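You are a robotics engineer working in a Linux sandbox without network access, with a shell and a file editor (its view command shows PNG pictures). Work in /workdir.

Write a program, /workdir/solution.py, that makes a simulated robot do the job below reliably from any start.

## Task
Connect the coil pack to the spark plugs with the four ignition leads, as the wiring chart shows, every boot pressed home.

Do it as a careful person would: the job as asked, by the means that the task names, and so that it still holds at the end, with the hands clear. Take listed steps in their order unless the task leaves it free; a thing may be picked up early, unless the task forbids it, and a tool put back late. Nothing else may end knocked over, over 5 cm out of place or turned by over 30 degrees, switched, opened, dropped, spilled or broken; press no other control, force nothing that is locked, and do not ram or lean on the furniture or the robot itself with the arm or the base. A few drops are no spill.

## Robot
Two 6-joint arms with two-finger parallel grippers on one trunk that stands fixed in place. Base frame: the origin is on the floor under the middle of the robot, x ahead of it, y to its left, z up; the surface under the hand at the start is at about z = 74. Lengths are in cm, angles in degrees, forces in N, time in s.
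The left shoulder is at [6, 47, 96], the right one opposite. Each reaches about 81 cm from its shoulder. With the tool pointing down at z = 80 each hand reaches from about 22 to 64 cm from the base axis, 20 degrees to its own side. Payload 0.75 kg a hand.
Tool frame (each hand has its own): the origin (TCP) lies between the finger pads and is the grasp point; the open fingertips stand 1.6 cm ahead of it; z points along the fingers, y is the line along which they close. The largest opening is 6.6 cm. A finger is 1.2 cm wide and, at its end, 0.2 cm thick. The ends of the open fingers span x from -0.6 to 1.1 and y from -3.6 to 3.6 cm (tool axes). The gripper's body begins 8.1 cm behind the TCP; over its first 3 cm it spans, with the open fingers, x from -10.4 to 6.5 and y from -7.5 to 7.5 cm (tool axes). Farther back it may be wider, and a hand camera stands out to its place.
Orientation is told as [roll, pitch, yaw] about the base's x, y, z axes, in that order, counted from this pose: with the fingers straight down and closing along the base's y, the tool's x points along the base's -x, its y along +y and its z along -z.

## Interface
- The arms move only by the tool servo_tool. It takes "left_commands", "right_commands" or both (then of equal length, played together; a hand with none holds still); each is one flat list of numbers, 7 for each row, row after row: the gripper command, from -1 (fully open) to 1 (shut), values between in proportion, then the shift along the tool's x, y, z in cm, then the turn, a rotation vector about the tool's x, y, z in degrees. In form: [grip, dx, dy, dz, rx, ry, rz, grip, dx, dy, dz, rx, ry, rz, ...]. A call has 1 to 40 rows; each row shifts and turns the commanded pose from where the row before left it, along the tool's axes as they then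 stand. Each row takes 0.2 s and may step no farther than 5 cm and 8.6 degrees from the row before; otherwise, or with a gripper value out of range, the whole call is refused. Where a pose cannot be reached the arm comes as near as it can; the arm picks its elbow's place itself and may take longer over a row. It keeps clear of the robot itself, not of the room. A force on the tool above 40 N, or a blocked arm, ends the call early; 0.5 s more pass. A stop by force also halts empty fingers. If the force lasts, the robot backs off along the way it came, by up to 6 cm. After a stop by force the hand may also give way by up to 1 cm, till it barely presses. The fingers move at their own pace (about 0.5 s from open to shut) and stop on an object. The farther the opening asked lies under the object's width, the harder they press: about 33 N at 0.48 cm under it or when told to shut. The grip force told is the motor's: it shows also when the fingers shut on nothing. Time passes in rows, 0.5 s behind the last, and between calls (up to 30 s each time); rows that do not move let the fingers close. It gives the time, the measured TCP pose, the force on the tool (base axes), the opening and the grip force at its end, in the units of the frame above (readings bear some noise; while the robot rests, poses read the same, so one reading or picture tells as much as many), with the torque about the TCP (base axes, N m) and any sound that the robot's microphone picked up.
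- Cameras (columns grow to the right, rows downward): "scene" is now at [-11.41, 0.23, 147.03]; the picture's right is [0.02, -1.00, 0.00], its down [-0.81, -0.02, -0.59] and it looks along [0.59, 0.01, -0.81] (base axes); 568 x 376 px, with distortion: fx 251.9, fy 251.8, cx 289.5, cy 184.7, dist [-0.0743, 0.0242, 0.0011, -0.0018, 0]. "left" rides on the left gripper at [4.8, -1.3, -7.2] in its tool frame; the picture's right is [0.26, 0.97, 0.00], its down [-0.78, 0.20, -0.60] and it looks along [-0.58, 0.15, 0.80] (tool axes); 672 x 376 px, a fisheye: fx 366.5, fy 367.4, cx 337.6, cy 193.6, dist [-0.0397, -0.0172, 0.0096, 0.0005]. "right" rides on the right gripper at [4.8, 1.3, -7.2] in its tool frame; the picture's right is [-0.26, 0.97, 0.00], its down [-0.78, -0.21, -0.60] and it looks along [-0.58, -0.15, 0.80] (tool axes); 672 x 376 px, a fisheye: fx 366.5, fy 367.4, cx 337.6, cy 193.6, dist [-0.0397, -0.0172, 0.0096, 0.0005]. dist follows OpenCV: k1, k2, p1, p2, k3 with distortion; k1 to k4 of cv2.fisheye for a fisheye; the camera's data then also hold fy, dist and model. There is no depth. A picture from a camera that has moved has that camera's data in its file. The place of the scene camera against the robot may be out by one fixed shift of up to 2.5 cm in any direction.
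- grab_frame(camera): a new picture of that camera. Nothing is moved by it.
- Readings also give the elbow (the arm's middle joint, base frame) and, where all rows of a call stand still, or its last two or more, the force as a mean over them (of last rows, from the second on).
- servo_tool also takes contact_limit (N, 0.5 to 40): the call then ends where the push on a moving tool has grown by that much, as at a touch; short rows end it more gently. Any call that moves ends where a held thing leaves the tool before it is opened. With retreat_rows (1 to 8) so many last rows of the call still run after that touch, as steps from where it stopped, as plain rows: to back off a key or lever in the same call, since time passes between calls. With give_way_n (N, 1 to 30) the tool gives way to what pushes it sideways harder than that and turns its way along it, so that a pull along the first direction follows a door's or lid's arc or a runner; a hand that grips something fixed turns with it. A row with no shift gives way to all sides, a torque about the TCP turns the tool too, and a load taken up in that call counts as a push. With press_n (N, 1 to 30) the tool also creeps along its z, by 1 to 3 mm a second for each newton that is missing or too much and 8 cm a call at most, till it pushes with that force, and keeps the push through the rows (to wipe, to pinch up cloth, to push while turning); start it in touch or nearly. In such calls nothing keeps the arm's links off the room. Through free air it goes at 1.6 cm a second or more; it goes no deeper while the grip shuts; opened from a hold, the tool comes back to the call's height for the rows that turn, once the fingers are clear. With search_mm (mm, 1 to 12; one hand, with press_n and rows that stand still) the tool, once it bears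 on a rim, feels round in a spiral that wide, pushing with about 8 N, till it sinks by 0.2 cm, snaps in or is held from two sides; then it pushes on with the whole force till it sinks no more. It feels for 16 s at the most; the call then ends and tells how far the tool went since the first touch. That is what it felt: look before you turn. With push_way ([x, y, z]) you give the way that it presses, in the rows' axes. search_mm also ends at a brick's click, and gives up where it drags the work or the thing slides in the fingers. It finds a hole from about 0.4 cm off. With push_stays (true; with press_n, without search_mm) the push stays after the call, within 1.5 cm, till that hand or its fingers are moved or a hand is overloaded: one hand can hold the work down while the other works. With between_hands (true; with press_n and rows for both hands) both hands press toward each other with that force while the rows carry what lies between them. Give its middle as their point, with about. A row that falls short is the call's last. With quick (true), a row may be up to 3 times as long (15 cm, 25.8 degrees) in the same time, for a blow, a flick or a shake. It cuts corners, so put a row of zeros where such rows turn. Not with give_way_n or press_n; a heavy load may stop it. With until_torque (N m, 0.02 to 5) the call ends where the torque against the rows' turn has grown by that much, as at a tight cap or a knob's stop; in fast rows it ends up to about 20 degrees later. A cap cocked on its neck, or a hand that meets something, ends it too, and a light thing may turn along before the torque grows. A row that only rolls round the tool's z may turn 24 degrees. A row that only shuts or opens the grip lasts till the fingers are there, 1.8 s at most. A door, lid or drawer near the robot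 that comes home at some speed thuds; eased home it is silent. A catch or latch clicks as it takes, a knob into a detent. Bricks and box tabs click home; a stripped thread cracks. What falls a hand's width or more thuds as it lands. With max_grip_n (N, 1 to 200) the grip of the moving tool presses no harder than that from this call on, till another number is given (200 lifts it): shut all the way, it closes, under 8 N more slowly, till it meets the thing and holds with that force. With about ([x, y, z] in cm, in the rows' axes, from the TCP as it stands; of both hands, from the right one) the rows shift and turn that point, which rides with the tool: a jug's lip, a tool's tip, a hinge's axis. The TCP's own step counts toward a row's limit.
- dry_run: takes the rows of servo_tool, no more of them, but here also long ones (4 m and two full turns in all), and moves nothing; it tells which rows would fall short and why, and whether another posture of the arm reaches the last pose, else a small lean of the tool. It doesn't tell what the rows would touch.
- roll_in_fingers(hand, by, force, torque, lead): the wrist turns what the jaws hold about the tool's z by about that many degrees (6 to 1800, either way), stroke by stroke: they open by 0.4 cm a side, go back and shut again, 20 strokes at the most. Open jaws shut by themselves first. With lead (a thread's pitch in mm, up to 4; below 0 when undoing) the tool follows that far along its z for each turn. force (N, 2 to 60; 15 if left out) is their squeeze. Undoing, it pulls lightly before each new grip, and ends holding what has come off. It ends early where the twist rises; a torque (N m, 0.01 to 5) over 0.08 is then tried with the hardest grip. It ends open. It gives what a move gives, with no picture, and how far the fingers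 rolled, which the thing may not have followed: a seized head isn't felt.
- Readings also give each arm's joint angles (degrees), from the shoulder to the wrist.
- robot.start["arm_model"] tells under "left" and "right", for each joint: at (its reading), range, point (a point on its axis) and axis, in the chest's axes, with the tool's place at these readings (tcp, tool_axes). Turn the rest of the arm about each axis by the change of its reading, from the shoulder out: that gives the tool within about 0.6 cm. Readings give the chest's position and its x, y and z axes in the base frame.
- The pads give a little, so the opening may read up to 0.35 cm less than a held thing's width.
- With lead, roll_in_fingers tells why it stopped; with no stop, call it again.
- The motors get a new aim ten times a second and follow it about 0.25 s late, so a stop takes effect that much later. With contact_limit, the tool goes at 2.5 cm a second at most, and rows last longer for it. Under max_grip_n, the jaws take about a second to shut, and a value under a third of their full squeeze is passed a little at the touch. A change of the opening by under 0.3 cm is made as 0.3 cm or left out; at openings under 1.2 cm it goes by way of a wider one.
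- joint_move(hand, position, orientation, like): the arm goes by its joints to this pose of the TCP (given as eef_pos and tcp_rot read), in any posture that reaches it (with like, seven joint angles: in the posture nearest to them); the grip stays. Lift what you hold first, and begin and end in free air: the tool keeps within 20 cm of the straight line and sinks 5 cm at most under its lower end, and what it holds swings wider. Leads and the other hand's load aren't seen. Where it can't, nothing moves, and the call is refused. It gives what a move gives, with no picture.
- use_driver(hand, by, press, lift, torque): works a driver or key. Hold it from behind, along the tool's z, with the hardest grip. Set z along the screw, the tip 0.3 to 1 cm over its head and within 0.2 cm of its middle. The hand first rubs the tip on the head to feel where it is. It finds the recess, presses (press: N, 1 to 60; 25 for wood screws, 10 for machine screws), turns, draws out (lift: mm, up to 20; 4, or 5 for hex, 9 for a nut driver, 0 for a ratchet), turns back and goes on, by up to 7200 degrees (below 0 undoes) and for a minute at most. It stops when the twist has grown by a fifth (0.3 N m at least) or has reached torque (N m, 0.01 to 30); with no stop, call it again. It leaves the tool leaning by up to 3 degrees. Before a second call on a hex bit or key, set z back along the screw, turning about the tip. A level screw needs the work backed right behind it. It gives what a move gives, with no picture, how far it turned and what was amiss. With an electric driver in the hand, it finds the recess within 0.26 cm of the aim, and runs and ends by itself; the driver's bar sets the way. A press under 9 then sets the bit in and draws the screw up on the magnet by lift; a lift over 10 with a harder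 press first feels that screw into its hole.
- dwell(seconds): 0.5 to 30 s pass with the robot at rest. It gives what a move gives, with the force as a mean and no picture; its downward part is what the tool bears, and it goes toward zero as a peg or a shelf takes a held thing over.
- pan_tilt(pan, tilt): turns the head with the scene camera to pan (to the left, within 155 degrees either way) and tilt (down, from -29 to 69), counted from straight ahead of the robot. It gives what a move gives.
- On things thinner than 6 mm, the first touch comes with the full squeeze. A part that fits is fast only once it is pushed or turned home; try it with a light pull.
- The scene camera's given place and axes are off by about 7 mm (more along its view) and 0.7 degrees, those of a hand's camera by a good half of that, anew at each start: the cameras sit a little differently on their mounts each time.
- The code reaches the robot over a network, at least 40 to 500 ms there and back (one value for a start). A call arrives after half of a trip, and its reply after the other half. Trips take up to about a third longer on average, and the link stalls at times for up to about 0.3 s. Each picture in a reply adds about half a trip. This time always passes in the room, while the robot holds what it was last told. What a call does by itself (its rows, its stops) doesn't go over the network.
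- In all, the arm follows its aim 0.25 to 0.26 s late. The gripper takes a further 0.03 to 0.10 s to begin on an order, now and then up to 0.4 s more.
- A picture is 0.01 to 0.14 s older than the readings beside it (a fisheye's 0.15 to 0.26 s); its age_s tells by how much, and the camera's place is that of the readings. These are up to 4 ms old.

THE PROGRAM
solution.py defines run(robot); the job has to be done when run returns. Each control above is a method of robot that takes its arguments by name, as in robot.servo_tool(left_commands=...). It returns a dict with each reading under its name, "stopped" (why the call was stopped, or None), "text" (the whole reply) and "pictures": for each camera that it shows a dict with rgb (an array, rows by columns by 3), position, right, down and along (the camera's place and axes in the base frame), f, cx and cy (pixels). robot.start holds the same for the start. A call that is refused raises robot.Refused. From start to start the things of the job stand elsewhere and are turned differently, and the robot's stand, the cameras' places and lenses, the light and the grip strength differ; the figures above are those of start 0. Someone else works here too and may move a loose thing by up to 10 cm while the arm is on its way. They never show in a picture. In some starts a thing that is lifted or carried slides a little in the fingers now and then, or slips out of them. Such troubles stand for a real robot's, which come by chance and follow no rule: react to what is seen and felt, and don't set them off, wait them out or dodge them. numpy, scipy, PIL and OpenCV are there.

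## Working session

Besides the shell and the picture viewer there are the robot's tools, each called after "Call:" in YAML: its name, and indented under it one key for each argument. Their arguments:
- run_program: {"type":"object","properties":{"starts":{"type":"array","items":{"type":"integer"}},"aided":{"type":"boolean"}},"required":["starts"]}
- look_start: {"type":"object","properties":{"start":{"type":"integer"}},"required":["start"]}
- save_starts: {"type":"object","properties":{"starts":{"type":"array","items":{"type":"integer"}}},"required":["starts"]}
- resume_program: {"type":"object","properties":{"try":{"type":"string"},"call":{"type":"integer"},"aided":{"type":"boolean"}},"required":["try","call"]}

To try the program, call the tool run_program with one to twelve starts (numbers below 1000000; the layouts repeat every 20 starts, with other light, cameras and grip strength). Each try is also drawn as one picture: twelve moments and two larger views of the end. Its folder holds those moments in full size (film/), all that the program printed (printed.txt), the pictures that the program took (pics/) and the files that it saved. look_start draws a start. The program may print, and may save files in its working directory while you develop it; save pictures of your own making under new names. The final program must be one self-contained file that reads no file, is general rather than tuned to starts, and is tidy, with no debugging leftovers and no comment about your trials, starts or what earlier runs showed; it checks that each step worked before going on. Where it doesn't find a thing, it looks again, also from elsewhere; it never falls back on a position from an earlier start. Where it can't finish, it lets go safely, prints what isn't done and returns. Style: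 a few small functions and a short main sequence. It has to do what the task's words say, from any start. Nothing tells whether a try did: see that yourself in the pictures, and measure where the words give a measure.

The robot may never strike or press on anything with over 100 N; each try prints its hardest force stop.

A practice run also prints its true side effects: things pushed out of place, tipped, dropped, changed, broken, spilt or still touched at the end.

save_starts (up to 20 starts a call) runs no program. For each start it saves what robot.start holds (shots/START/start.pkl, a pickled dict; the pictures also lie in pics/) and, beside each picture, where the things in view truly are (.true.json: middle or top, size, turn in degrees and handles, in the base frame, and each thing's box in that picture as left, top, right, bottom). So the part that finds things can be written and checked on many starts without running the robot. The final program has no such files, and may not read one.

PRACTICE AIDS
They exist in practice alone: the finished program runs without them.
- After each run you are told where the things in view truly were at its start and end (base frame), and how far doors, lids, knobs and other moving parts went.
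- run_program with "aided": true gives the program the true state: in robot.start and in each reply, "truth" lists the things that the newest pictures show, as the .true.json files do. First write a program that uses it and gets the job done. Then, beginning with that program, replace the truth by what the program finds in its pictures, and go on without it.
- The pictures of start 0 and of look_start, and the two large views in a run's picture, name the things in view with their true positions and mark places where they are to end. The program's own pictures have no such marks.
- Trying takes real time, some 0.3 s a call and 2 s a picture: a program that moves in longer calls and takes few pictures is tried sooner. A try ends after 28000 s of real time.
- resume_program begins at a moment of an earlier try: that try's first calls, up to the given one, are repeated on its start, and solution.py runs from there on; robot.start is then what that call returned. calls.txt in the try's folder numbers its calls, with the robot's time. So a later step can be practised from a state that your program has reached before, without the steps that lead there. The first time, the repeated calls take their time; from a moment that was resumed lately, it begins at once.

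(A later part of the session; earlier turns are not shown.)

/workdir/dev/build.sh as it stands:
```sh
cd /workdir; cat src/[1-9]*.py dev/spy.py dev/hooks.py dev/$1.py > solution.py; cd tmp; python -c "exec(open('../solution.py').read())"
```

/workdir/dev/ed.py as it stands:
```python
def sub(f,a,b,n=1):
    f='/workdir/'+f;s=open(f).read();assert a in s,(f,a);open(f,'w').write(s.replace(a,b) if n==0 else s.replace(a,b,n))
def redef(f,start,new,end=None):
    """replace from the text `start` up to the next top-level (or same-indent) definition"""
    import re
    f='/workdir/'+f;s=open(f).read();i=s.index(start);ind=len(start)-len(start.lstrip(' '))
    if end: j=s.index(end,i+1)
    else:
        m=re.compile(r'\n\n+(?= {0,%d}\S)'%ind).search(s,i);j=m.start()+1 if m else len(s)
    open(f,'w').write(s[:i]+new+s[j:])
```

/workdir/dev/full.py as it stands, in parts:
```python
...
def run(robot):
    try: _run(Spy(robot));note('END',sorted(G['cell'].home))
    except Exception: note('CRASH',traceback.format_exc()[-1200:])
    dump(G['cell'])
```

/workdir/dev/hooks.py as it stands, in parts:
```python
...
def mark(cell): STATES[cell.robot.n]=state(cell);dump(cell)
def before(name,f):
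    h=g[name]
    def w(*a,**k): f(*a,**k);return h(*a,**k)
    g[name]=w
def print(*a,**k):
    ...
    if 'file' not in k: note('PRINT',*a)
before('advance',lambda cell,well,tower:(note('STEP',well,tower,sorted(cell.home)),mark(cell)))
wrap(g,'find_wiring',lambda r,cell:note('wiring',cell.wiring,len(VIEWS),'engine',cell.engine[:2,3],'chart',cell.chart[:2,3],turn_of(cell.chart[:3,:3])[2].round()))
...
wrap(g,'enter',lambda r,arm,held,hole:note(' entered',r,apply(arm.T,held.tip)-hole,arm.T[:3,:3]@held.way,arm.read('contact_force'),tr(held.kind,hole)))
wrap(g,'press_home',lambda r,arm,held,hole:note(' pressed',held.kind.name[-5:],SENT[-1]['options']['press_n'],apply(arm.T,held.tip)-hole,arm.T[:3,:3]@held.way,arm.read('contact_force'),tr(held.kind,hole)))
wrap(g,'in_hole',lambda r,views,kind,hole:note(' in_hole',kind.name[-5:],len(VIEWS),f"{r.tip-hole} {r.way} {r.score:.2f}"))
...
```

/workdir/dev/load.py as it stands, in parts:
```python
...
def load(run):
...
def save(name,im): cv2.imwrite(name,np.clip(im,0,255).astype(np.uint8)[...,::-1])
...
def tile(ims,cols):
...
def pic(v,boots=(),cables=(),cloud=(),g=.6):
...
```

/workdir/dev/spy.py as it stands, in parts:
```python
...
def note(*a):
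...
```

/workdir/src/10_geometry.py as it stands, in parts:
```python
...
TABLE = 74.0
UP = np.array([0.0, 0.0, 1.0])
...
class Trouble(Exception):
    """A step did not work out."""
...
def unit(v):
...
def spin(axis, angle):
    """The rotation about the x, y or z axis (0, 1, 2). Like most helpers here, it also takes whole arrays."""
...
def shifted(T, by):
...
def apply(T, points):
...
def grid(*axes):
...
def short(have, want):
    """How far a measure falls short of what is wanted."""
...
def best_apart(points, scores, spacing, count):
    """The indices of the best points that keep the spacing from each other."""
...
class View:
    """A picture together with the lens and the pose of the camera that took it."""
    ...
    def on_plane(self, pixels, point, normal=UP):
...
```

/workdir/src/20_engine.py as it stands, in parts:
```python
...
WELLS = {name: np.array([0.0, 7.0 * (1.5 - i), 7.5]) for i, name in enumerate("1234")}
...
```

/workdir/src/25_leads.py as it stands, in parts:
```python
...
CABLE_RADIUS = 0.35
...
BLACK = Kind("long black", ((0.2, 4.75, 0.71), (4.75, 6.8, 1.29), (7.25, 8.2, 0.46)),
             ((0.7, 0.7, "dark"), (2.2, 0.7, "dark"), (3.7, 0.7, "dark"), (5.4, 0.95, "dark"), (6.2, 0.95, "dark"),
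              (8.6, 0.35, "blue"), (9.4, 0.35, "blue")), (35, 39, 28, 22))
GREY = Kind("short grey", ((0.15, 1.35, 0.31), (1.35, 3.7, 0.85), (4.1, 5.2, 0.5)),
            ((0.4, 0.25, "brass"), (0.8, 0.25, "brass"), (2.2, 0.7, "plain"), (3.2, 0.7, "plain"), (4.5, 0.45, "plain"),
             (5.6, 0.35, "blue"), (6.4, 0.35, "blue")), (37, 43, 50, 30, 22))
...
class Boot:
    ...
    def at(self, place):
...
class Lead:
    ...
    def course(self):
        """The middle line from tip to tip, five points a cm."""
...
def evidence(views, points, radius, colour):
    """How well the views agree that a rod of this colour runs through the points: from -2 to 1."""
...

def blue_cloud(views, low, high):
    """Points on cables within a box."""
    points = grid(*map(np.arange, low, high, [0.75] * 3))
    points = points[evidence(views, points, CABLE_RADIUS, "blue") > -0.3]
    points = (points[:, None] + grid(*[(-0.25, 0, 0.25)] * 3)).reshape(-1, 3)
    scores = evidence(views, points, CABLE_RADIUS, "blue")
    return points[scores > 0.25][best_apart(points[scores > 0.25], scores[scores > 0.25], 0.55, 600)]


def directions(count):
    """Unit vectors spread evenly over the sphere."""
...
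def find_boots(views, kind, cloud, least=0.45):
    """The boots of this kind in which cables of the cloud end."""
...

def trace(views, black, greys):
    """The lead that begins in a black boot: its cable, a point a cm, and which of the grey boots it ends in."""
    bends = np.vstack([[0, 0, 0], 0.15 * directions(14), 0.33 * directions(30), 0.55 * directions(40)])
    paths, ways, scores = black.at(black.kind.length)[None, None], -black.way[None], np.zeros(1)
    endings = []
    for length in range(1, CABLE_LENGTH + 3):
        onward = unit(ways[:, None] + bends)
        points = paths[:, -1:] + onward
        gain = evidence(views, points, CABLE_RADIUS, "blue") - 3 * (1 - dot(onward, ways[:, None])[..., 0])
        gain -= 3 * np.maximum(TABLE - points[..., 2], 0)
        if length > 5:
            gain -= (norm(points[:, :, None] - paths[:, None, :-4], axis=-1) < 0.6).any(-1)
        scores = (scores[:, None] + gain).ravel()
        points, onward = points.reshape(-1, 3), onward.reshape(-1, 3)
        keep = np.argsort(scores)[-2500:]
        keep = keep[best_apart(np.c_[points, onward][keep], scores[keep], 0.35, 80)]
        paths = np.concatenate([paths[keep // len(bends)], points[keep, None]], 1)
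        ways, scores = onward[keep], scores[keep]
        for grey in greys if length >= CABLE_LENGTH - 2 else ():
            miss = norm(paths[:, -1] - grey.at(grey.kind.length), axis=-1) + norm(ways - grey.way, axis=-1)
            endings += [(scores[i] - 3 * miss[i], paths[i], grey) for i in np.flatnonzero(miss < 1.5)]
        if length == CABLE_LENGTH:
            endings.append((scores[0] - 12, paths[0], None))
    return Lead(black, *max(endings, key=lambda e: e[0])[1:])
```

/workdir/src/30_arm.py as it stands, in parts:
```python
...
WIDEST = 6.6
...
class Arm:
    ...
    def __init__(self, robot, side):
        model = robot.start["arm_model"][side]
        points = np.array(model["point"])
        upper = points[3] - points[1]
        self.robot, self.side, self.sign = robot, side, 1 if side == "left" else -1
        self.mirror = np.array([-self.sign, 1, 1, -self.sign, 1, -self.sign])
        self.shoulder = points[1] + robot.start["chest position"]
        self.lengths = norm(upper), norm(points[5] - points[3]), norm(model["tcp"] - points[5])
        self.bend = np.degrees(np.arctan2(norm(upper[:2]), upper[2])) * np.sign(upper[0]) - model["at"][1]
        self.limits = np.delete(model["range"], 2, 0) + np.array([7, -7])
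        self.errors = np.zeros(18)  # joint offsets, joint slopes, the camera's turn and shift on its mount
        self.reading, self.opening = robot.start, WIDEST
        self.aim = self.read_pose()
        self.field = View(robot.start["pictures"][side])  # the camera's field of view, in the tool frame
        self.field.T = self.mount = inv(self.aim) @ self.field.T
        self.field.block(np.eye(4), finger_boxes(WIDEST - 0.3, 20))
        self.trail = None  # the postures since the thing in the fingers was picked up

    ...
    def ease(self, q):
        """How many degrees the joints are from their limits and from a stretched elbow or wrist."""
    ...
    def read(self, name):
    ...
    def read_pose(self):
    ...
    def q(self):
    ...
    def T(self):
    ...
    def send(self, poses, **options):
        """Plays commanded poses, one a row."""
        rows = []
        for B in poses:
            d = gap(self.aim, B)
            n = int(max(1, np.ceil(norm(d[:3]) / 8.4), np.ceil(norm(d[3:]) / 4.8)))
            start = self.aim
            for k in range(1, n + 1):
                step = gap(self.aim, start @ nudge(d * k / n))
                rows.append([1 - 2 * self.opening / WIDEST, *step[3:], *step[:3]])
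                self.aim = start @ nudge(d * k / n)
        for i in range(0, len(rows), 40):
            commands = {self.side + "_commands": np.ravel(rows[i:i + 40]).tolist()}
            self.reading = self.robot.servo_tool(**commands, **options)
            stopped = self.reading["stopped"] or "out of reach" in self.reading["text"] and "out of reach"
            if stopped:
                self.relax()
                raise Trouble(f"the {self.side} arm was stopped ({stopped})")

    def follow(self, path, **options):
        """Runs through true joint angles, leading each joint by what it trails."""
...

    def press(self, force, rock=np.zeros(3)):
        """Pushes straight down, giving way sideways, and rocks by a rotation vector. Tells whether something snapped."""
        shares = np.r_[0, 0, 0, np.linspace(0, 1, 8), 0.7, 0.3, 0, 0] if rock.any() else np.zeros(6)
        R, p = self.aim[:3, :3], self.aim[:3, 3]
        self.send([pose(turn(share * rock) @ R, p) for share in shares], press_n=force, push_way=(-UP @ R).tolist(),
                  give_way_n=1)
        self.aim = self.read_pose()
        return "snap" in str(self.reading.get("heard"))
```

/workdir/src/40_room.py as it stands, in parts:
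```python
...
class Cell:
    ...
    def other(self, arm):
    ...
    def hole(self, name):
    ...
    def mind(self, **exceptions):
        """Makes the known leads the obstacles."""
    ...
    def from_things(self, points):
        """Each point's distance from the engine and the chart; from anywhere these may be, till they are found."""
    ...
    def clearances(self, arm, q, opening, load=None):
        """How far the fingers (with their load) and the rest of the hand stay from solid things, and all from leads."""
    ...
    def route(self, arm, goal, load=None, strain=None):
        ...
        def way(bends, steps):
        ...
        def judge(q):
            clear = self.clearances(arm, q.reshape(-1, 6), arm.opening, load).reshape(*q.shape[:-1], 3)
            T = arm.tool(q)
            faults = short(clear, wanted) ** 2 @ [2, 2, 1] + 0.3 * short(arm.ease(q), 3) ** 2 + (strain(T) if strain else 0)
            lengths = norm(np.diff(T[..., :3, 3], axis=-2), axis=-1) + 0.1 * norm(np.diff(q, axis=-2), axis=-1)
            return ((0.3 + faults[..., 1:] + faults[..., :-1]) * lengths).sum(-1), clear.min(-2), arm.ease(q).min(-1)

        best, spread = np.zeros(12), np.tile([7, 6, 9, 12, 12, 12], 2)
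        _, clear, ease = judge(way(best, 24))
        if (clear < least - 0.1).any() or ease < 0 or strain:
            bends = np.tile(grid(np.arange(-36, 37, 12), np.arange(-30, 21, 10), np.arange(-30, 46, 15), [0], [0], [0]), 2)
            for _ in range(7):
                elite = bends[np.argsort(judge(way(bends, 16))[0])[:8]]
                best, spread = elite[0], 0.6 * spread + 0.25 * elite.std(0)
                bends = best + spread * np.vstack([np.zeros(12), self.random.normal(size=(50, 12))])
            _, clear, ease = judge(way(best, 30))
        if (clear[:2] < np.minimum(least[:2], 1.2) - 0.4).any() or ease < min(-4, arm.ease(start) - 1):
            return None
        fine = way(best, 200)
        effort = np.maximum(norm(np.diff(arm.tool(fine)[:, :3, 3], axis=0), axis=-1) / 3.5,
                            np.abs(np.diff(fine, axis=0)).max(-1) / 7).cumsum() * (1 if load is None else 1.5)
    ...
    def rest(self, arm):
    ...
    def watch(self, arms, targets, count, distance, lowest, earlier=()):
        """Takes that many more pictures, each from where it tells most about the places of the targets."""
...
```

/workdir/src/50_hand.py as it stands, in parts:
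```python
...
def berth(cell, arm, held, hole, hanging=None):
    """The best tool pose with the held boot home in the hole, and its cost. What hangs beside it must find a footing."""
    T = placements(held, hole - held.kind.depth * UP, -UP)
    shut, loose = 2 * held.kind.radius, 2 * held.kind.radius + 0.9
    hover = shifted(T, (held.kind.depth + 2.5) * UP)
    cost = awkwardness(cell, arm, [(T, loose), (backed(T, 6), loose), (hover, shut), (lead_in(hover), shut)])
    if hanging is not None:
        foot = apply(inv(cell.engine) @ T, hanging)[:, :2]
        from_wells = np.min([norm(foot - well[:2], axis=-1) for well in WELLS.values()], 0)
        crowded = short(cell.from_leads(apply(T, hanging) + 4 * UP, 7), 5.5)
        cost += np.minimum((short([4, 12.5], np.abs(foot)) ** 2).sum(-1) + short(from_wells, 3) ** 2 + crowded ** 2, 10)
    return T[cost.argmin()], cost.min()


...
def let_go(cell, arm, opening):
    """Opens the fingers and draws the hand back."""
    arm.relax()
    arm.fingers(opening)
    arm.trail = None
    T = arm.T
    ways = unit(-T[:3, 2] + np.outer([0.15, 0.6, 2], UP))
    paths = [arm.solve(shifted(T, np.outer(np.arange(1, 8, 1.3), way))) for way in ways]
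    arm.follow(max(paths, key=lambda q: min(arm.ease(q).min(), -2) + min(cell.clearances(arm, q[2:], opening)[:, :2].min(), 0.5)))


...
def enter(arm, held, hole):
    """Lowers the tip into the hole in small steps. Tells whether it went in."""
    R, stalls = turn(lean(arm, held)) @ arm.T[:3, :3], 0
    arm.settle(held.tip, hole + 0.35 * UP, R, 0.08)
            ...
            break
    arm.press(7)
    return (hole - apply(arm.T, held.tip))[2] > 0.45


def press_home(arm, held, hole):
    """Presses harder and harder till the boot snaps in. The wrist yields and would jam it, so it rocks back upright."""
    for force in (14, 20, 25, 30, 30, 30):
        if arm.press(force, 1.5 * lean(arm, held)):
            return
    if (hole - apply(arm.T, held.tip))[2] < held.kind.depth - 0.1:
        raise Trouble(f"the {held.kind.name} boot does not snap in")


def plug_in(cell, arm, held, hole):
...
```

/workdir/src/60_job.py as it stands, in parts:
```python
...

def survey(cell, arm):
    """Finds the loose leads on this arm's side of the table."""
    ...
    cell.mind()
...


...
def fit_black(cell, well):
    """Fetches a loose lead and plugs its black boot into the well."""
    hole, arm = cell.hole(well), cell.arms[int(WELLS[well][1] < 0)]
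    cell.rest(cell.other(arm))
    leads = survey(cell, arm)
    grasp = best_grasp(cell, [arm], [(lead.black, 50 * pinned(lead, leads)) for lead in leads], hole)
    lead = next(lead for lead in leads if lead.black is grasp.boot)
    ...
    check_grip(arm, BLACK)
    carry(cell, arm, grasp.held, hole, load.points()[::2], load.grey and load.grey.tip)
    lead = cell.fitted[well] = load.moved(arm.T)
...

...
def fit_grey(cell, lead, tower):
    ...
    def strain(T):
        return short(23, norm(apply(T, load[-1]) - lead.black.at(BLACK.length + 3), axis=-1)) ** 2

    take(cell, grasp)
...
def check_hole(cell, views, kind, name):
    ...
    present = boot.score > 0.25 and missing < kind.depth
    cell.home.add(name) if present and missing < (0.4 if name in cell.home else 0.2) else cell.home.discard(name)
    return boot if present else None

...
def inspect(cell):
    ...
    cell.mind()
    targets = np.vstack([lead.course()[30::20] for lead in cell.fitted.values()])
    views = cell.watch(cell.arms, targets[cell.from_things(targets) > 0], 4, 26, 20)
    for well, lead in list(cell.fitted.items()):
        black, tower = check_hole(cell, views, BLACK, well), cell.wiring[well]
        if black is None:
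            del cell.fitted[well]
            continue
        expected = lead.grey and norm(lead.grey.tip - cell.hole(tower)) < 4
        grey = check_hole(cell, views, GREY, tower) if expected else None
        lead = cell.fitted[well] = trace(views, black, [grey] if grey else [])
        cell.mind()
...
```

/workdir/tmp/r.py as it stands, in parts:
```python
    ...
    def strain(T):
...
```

View /workdir/tmp/a.png

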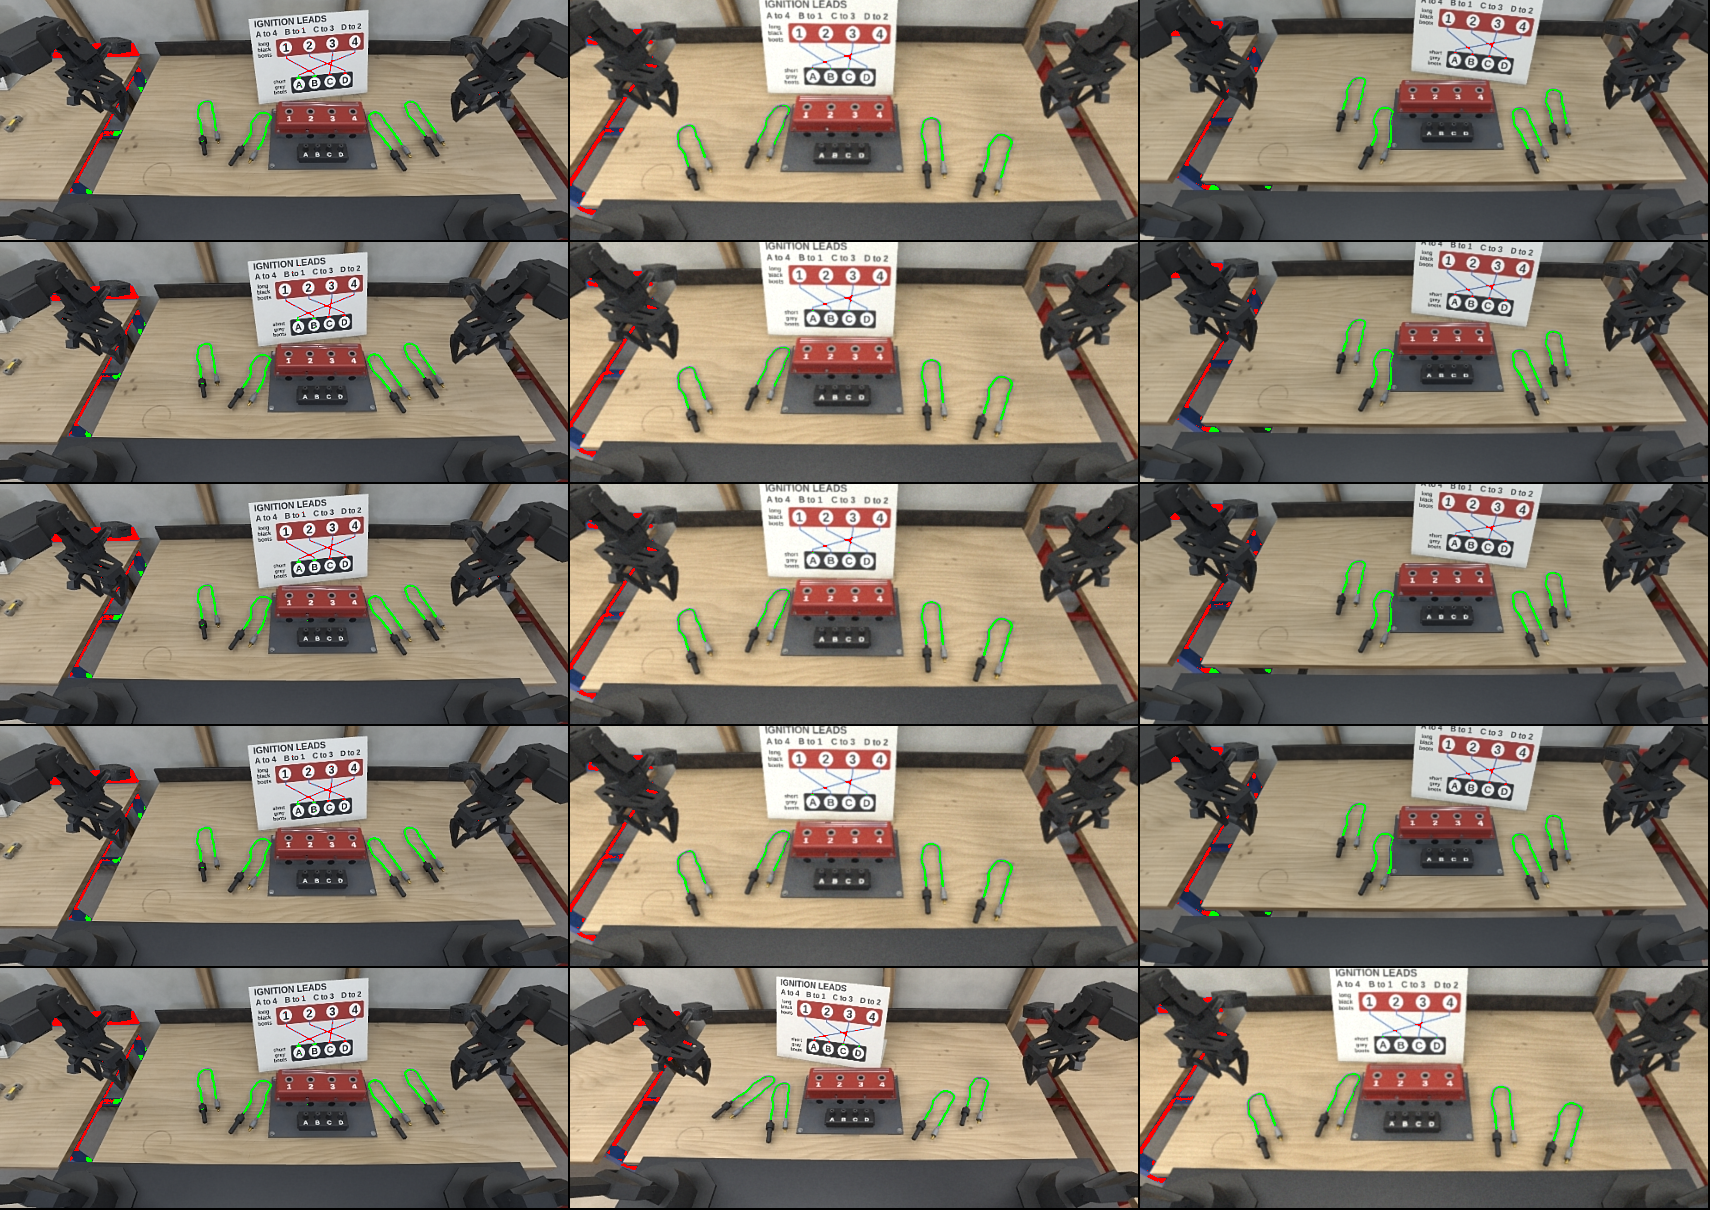

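```bash
cd /workdir; export OMP_NUM_THREADS=1; mkdir -p old/src3; cp src/* old/src3; python - <<'E'
exec(open('dev/ed.py').read())
# pressing
redef('src/30_arm.py','    def press(self','''    def press(self, force, wiggle):
        """Pushes straight down while circling sideways, which frees what would jam. Tells whether something snapped."""
        circles = wiggle * spin(2, np.arange(0, 720, 45))[..., 0]
        poses = shifted(self.aim, np.vstack([np.zeros((4, 3)), circles, np.zeros((2, 3))]))
        with suppress(Trouble):
            self.send(poses, press_n=force, push_way=(-UP @ self.aim[:3, :3]).tolist(), give_way_n=1)
        self.aim = self.read_pose()
        return "snap" in self.heard
''')
sub('src/30_arm.py','''            stopped = self.reading["stopped"] or''','''            self.heard = str(self.reading.get("heard"))
            stopped = self.reading["stopped"] or''')
sub('src/30_arm.py','''self.reading, self.opening = robot.start, WIDEST''','''self.reading, self.opening, self.heard = robot.start, WIDEST, ""''')
sub('src/50_hand.py','arm.press(7)','arm.press(7, 0.2)')
redef('src/50_hand.py','def press_home','''def press_home(arm, held, hole):
    """Presses harder and harder till the boot snaps in."""
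    if held.kind is BLACK:
        arm.trail = None  # it stands in its well by itself, so there is no need to take it back
    snapped = any(arm.press(force, 0.4) for force in (13, 17, 21, 25, 28, 30, 30))
    if not snapped and (hole - apply(arm.T, held.tip))[2] < held.kind.depth - 0.1:
        raise Trouble(f"the {held.kind.name} boot does not snap in")
    arm.press(13, 0.1)
''')
sub('src/50_hand.py','''    arm.follow(max(paths, key=lambda q: min(arm.ease(q).min(), -2) + min(cell.clearances(arm, q[2:], opening)[:, :2].min(), 0.5)))
''','''    merits = [min(arm.ease(q).min(), -2) + min(cell.clearances(arm, q[2:], opening)[:, :2].min(), 0.5) for q in paths]
    arm.follow(paths[np.argmax(merits)], contact_limit=24)
''')
sub('src/50_hand.py','''    if hanging is not None:
''','''    cost += 0.5 * (1 - T[:, :3, 2] @ arm.T[:3, 2])
    if hanging is not None:
''')
sub('src/40_room.py','''            faults = short(clear, wanted) ** 2 @ [2, 2, 1] + 0.3 * short(arm.ease(q), 3) ** 2 + (strain(T) if strain else 0)
''','''            faults = short(clear, wanted) ** 2 @ [2, 2, 1] + 20 * short(clear[..., 2], 0.3)
            faults += 0.3 * short(arm.ease(q), 3) ** 2 + (strain(T) if strain else 0)
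''')
sub('src/60_job.py','''        return short(23, norm(apply(T, load[-1]) - lead.black.at(BLACK.length + 3), axis=-1)) ** 2
''','''        """The boot keeps within its cable's reach, and low, so that it cannot come down on other cables."""
        tip = apply(T, grasp.held.tip)
        return short(25, norm(tip - lead.black.middle, axis=-1)) ** 2 + short(hole[2] + 8, tip[..., 2]) ** 2
''')
# survey
sub('src/25_leads.py','''def blue_cloud(''','''def spot_cables(view):
    """Points on the table where a scene picture shows long thin blue things."""
    r, _, b = view.rgb.transpose(2, 0, 1)
    cold = (b - r) / (b + r + 20)
    thin = cv2.morphologyEx(cold, cv2.MORPH_TOPHAT, np.ones((7, 7)))
    points = view.on_plane(np.argwhere((cold > 0.08) & (thin > 0.15))[:, ::-1], UP * (TABLE + 0.5))
    points = points[(np.abs(points - [44, 0, TABLE]) < [26, 64, 1]).all(-1)]
    points = points[best_apart(points, points[:, 0], 2, 200)]
    return points[(norm(points[:, None] - points, axis=-1) < 9).sum(-1) > 5]


def blue_cloud(''')
redef('src/60_job.py','def survey','''def follow_cable(cell, arms, views, black, greys):
    """Traces a lead, and adds views of the place where the trace loses the cable."""
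    for _ in range(2):
        lead = trace(views, black, greys)
        unsure = lead.cable[evidence(views, lead.cable, CABLE_RADIUS, "blue") < 0.1]
        if len(unsure) < 7:
            return lead
        targets = np.vstack([unsure[:7], unsure[3] + 4 * directions(8)])
        views[:] = cell.watch(arms, targets, 2, 24, 15, views)
    return trace(views, black, greys)


def survey(cell, arm, spots):
    """Finds the loose leads around these spots."""
    box = np.maximum(spots.min(0) - 10, [0, -99, TABLE]), spots.max(0) + [10, 10, 12]
    targets = np.vstack([spots, spots + 8 * unit(spots - spots.mean(0)) * [1, 1, 0]])
    views = cell.watch([arm], targets, 4, 28, 35)
    blacks = find_boots(views, BLACK, blue_cloud(views, *box))
    ends = [[black.tip, black.middle, trace(views, black, []).cable[-1]] for black in blacks]
    views = cell.watch([arm], np.vstack(ends or [targets]), 2, 22, 35, views)
    cloud = blue_cloud(views, *box)
    greys, blacks = find_boots(views, GREY, cloud, 0.4), find_boots(views, BLACK, cloud, 0.55)
    blacks = [black for black in blacks if all(norm(black.middle - cell.hole(well)) > 3 for well in cell.fitted)]
    cell.loose[arm] = [follow_cable(cell, [arm], views, black, greys) for black in blacks]
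    cell.mind()
    return cell.loose[arm]


def loose_leads(cell, arm):
    """A hand and the leads that it finds: this hand's beside or on the engine, or else the other's."""
    spots = spot_cables(View(cell.robot.grab_frame(camera="scene")["pictures"]["scene"]))
    aside = apply(inv(cell.engine), spots)[:, 1] * arm.sign
    on_top = apply(cell.engine, grid((-18, -10, -2, 6), (-14, -5, 5, 14), [8]))
    for hand, places in ((arm, spots[aside > 16]), (arm, on_top), (cell.other(arm), spots[aside < -16])):
        cell.rest(cell.other(hand))
        if len(places) > 4 and survey(cell, hand, places):
            return hand, cell.loose[hand]
    raise Trouble("no loose lead is in sight")
''')
sub('src/60_job.py','''    hole, arm = cell.hole(well), cell.arms[int(WELLS[well][1] < 0)]
    cell.rest(cell.other(arm))
    leads = survey(cell, arm)
''','''    hole = cell.hole(well)
    arm, leads = loose_leads(cell, cell.arms[int(WELLS[well][1] < 0)])
''')
sub('src/60_job.py','load.grey and load.grey.tip)','load.grey.tip if load.grey else load.cable[-1])')
sub('src/60_job.py','''    targets = np.vstack([lead.course()[30::20] for lead in cell.fitted.values()])
    views = cell.watch(cell.arms, targets[cell.from_things(targets) > 0], 4, 26, 20)
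''','''    targets = np.vstack([lead.course()[30::20 if cell.wiring[well] in cell.home else 8] for well, lead in cell.fitted.items()])
    views = cell.watch(cell.arms, targets[cell.from_things(targets) > 0], 5, 28, 15)
''')
sub('src/60_job.py','''            del cell.fitted[well]
''','''            del cell.fitted[well]
            cell.home.discard(tower)
''')
sub('src/60_job.py','''trace(views, black, [grey] if grey else [])''','''follow_cable(cell, cell.arms, views, black, [grey] if grey else [])''')
sub('src/60_job.py','''    cell.home.add(name) if present and missing < (0.4 if name in cell.home else 0.2) else cell.home.discard(name)
''','''    if present and missing < (0.4 if name in cell.home else 0.2):
        cell.home.add(name)
    else:
        cell.home.discard(name)
''')
sub('src/25_leads.py','''def trace(views, black, greys):''','''def trace(views, black, greys):''')
sub('dev/hooks.py',"SENT[-1]['options']['press_n']","SENT[-2]['options']['press_n']")
sub('dev/hooks.py',"(note('STEP',well,tower,sorted(cell.home)),mark(cell))","(note('STEP',well,tower,sorted(cell.home)),mark(cell),cap(cell))")
sub('dev/hooks.py',"def before(","""class Cap(Exception): pass
def cap(cell):
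    if cell.robot.time>CAP: raise Cap()
CAP=1900
def before(""")
sub('dev/full.py',"    except Exception:","    except Cap: note('CAP',sorted(G['cell'].home))\n    except Exception:")
E
cat > tmp/h2.py <<'E'
exec(open('/workdir/dev/load.py').read())
import json
def sv(f):
    d=json.load(open(f[:-3]+'json'));d['rgb']=cv2.imread(f)[...,::-1];return View(d)
ims=[]
for f in sys.argv[1:]:
    v=sv(f);P=spot_cables(v);ims.append(pic(v,cloud=P,g=1)[40:280,80:500]);print(len(P),end=' ')
save('/workdir/tmp/a.png',tile(ims,4))
E
python tmp/h2.py $(for r in runs/016_*; do ls $r/pics/*scene.png | tail -1; done); sed -i 's/^        return short(25.*/        return short(25,norm(tip-lead.black.middle,axis=-1))**2+short(hole[2]+8,tip[...,2])**2/' tmp/r.py; python tmp/r.py | grep -v "^ *\["
```

```text
62 39 58 62 59 61 48 75 60 64 63 60 025_start2 head -25 pitch 37 q[ 73.  45.  73. -53.  79. 118.] 0.9736478664758219
   65 [2.96 5.84 1.91] ease 17 strain 0.6 top 90 roll -0.5 0.4 tilt 68 1.1s
   65 [2.58 5.84 0.47] ease 17 strain 0.7 top 91 roll -0.3 0.5 tilt 67 1.0s
   66 [3.33 5.83 0.96] ease 17 strain 0.7 top 90 roll -0.8 0.4 tilt 85 0.9s
   65 [3.3  5.78 1.59] ease 17 strain 0.6 top 90 roll -0.6 0.4 tilt 68 1.0s
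025_start3 head 15 pitch 37 q[ 76.  51.  63. -60.  53.  93.] 3.217181920976021
   56 [3.33 5.73 2.29] ease 14 strain 0.0 top 92 roll -0.1 0.2 tilt 42 1.1s
   55 [3.29 5.61 1.86] ease 14 strain 0.0 top 91 roll -0.2 0.2 tilt 41 1.1s
   55 [3.32 5.63 1.86] ease 14 strain 0.0 top 92 roll -0.1 0.3 tilt 38 1.0s
   55 [3.17 5.55 1.76] ease 14 strain 0.0 top 90 roll -0.1 0.4 tilt 43 1.0s
025_start8 head 10 pitch 37 q[ 76.  55.  54. -58.  60.  92.] 5.212986600001402
   57 [ 3.3   5.39 -0.5 ] ease 14 strain 0.0 top 90 roll -0.4 0.1 tilt 53 1.0s
   54 [3.31 5.39 1.83] ease 14 strain 0.0 top 90 roll -0.3 0.3 tilt 54 0.9s
   56 [ 3.32  5.39 -0.68] ease 14 strain 0.0 top 90 roll -0.3 0.3 tilt 46 0.9s
   55 [3.17 5.39 1.45] ease 14 strain 0.0 top 90 roll -0.3 0.2 tilt 54 0.9s
025_start1 head 25 pitch 37 q[ 64.  35.  95. -81.  30. 106.] 0.20696870298360948
   60 [3.33 6.6  1.91] ease 16 strain 0.0 top 90 roll -0.4 0.0 tilt 37 0.9s
   60 [3.25 6.77 1.66] ease 12 strain 0.0 top 90 roll -0.2 0.1 tilt 40 1.0s
   60 [3.09 6.41 2.04] ease 16 strain 0.0 top 91 roll -0.1 0.1 tilt 29 1.0s
   60 [2.98 6.5  2.2 ] ease 13 strain 0.0 top 90 roll -0.1 0.1 tilt 26 1.0s
025_start2 head -50 pitch 37 q[ 68.  45.  74. -45.  92. 130.] 0.750538544371485
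   64 [2.37 5.07 1.86] ease 12 strain 0.0 top 91 roll -0.5 0.6 tilt 77 1.0s
   64 [3.03 5.2  0.23] ease 12 strain 0.4 top 91 roll -0.5 0.6 tilt 77 0.9s
   64 [2.53 4.72 0.62] ease 12 strain 0.1 top 91 roll -0.4 0.6 tilt 80 1.0s
   64 [3.01 5.34 0.99] ease 13 strain 0.6 top 92 roll -0.5 0.4 tilt 67 0.9s
```

View /workdir/tmp/a.png

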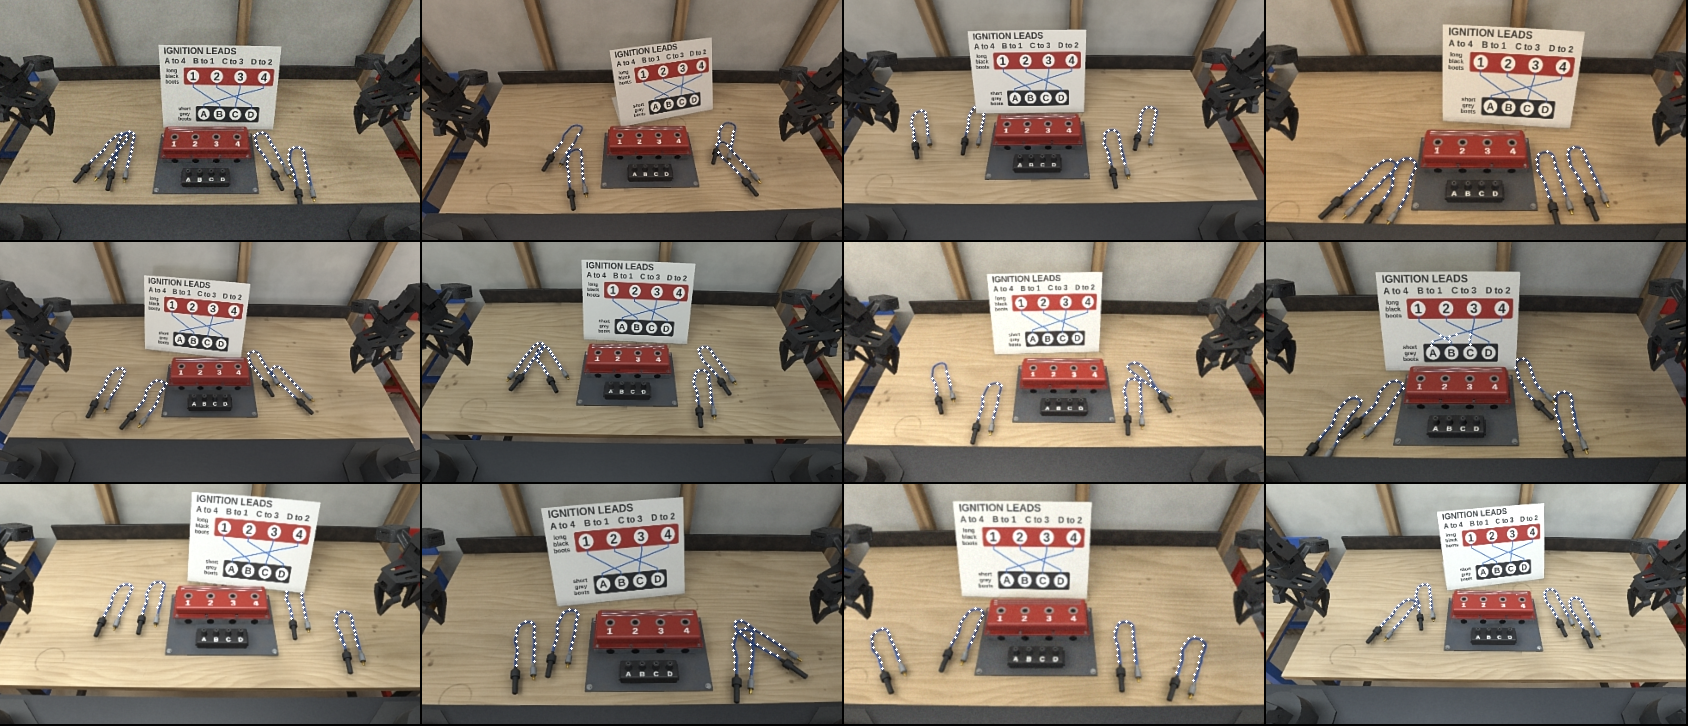

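```bash
cd /workdir; export OMP_NUM_THREADS=1; sed -i 's/(cold > 0.08) & (thin > 0.15)/(cold > 0.03) \& (thin > 0.17)/' src/25_leads.py; python - <<'E'
exec(open('dev/ed.py').read())
sub('src/40_room.py','''            for _ in range(7):
                elite = bends[np.argsort(judge(way(bends, 16))[0])[:8]]''','''            for steps in (14, 17, 20, 23, 26, 30):
                elite = bends[np.argsort(judge(way(bends, steps))[0])[:8]]''')
E
python tmp/h2.py $(for r in runs/016_* runs/025_*; do ls $r/pics/*scene.png | tail -1; done);python tmp/r.py | grep -v "^ *\["; sh dev/build.sh full
```

```text
69 53 62 65 63 70 61 68 62 66 65 64 69 73 67 66 025_start2 head -25 pitch 37 q[ 73.  45.  73. -53.  79. 118.] 0.9736478664758219
   65 [3.12 5.84 2.03] ease 17 strain 0.6 top 89 roll -0.5 0.3 tilt 66 1.2s
   65 [3.   5.84 1.6 ] ease 16 strain 0.6 top 90 roll -0.4 0.5 tilt 73 1.0s
   65 [3.16 5.84 1.05] ease 17 strain 0.6 top 91 roll -0.4 0.6 tilt 74 1.1s
   66 [3.23 5.84 2.09] ease 17 strain 0.6 top 89 roll -0.6 0.3 tilt 70 1.0s
025_start3 head 15 pitch 37 q[ 76.  51.  63. -60.  53.  93.] 3.217181920976021
   55 [3.27 5.72 1.79] ease 14 strain 0.0 top 90 roll -0.2 0.3 tilt 41 1.1s
   55 [3.09 5.62 2.09] ease 14 strain 0.0 top 90 roll -0.1 0.2 tilt 41 1.1s
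   55 [3.11 5.51 2.04] ease 14 strain 0.0 top 91 roll -0.1 0.2 tilt 36 1.0s
   55 [3.27 5.66 2.31] ease 14 strain 0.0 top 91 roll -0.3 0.1 tilt 36 1.0s
025_start8 head 10 pitch 37 q[ 76.  55.  54. -58.  60.  92.] 5.212986600001402
   55 [3.28 5.39 1.7 ] ease 14 strain 0.0 top 90 roll -0.2 0.2 tilt 45 1.0s
   55 [2.64 5.39 2.02] ease 14 strain 0.0 top 90 roll -0.2 0.0 tilt 40 1.0s
   55 [3.17 5.39 2.22] ease 14 strain 0.0 top 91 roll -0.1 0.3 tilt 40 0.9s
   54 [3.29 5.39 2.27] ease 14 strain 0.0 top 90 roll -0.4 0.2 tilt 45 0.9s
025_start1 head 25 pitch 37 q[ 64.  35.  95. -81.  30. 106.] 0.20696870298360948
   60 [3.39 6.7  1.9 ] ease 16 strain 0.0 top 91 roll -0.3 0.1 tilt 38 1.0s
   60 [3.4  6.68 1.8 ] ease 16 strain 0.0 top 90 roll -0.1 0.4 tilt 42 1.0s
   60 [3.14 6.46 2.4 ] ease 16 strain 0.0 top 91 roll -0.0 0.0 tilt 26 0.9s
   60 [3.25 6.68 1.82] ease 12 strain 0.0 top 91 roll -0.4 0.1 tilt 40 0.9s
025_start2 head -50 pitch 37 q[ 68.  45.  74. -45.  92. 130.] 0.750538544371485
   65 [3.22 5.44 1.61] ease 12 strain 0.0 top 90 roll -0.5 0.5 tilt 75 1.0s
   65 [2.02 5.21 1.55] ease 12 strain 0.0 top 89 roll -0.6 0.4 tilt 77 0.9s
   64 [2.92 5.24 0.6 ] ease 12 strain 0.1 top 91 roll -0.5 0.5 tilt 76 0.9s
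   64 [3.12 5.35 0.66] ease 12 strain 1.0 top 91 roll -0.6 0.5 tilt 76 0.9s
```

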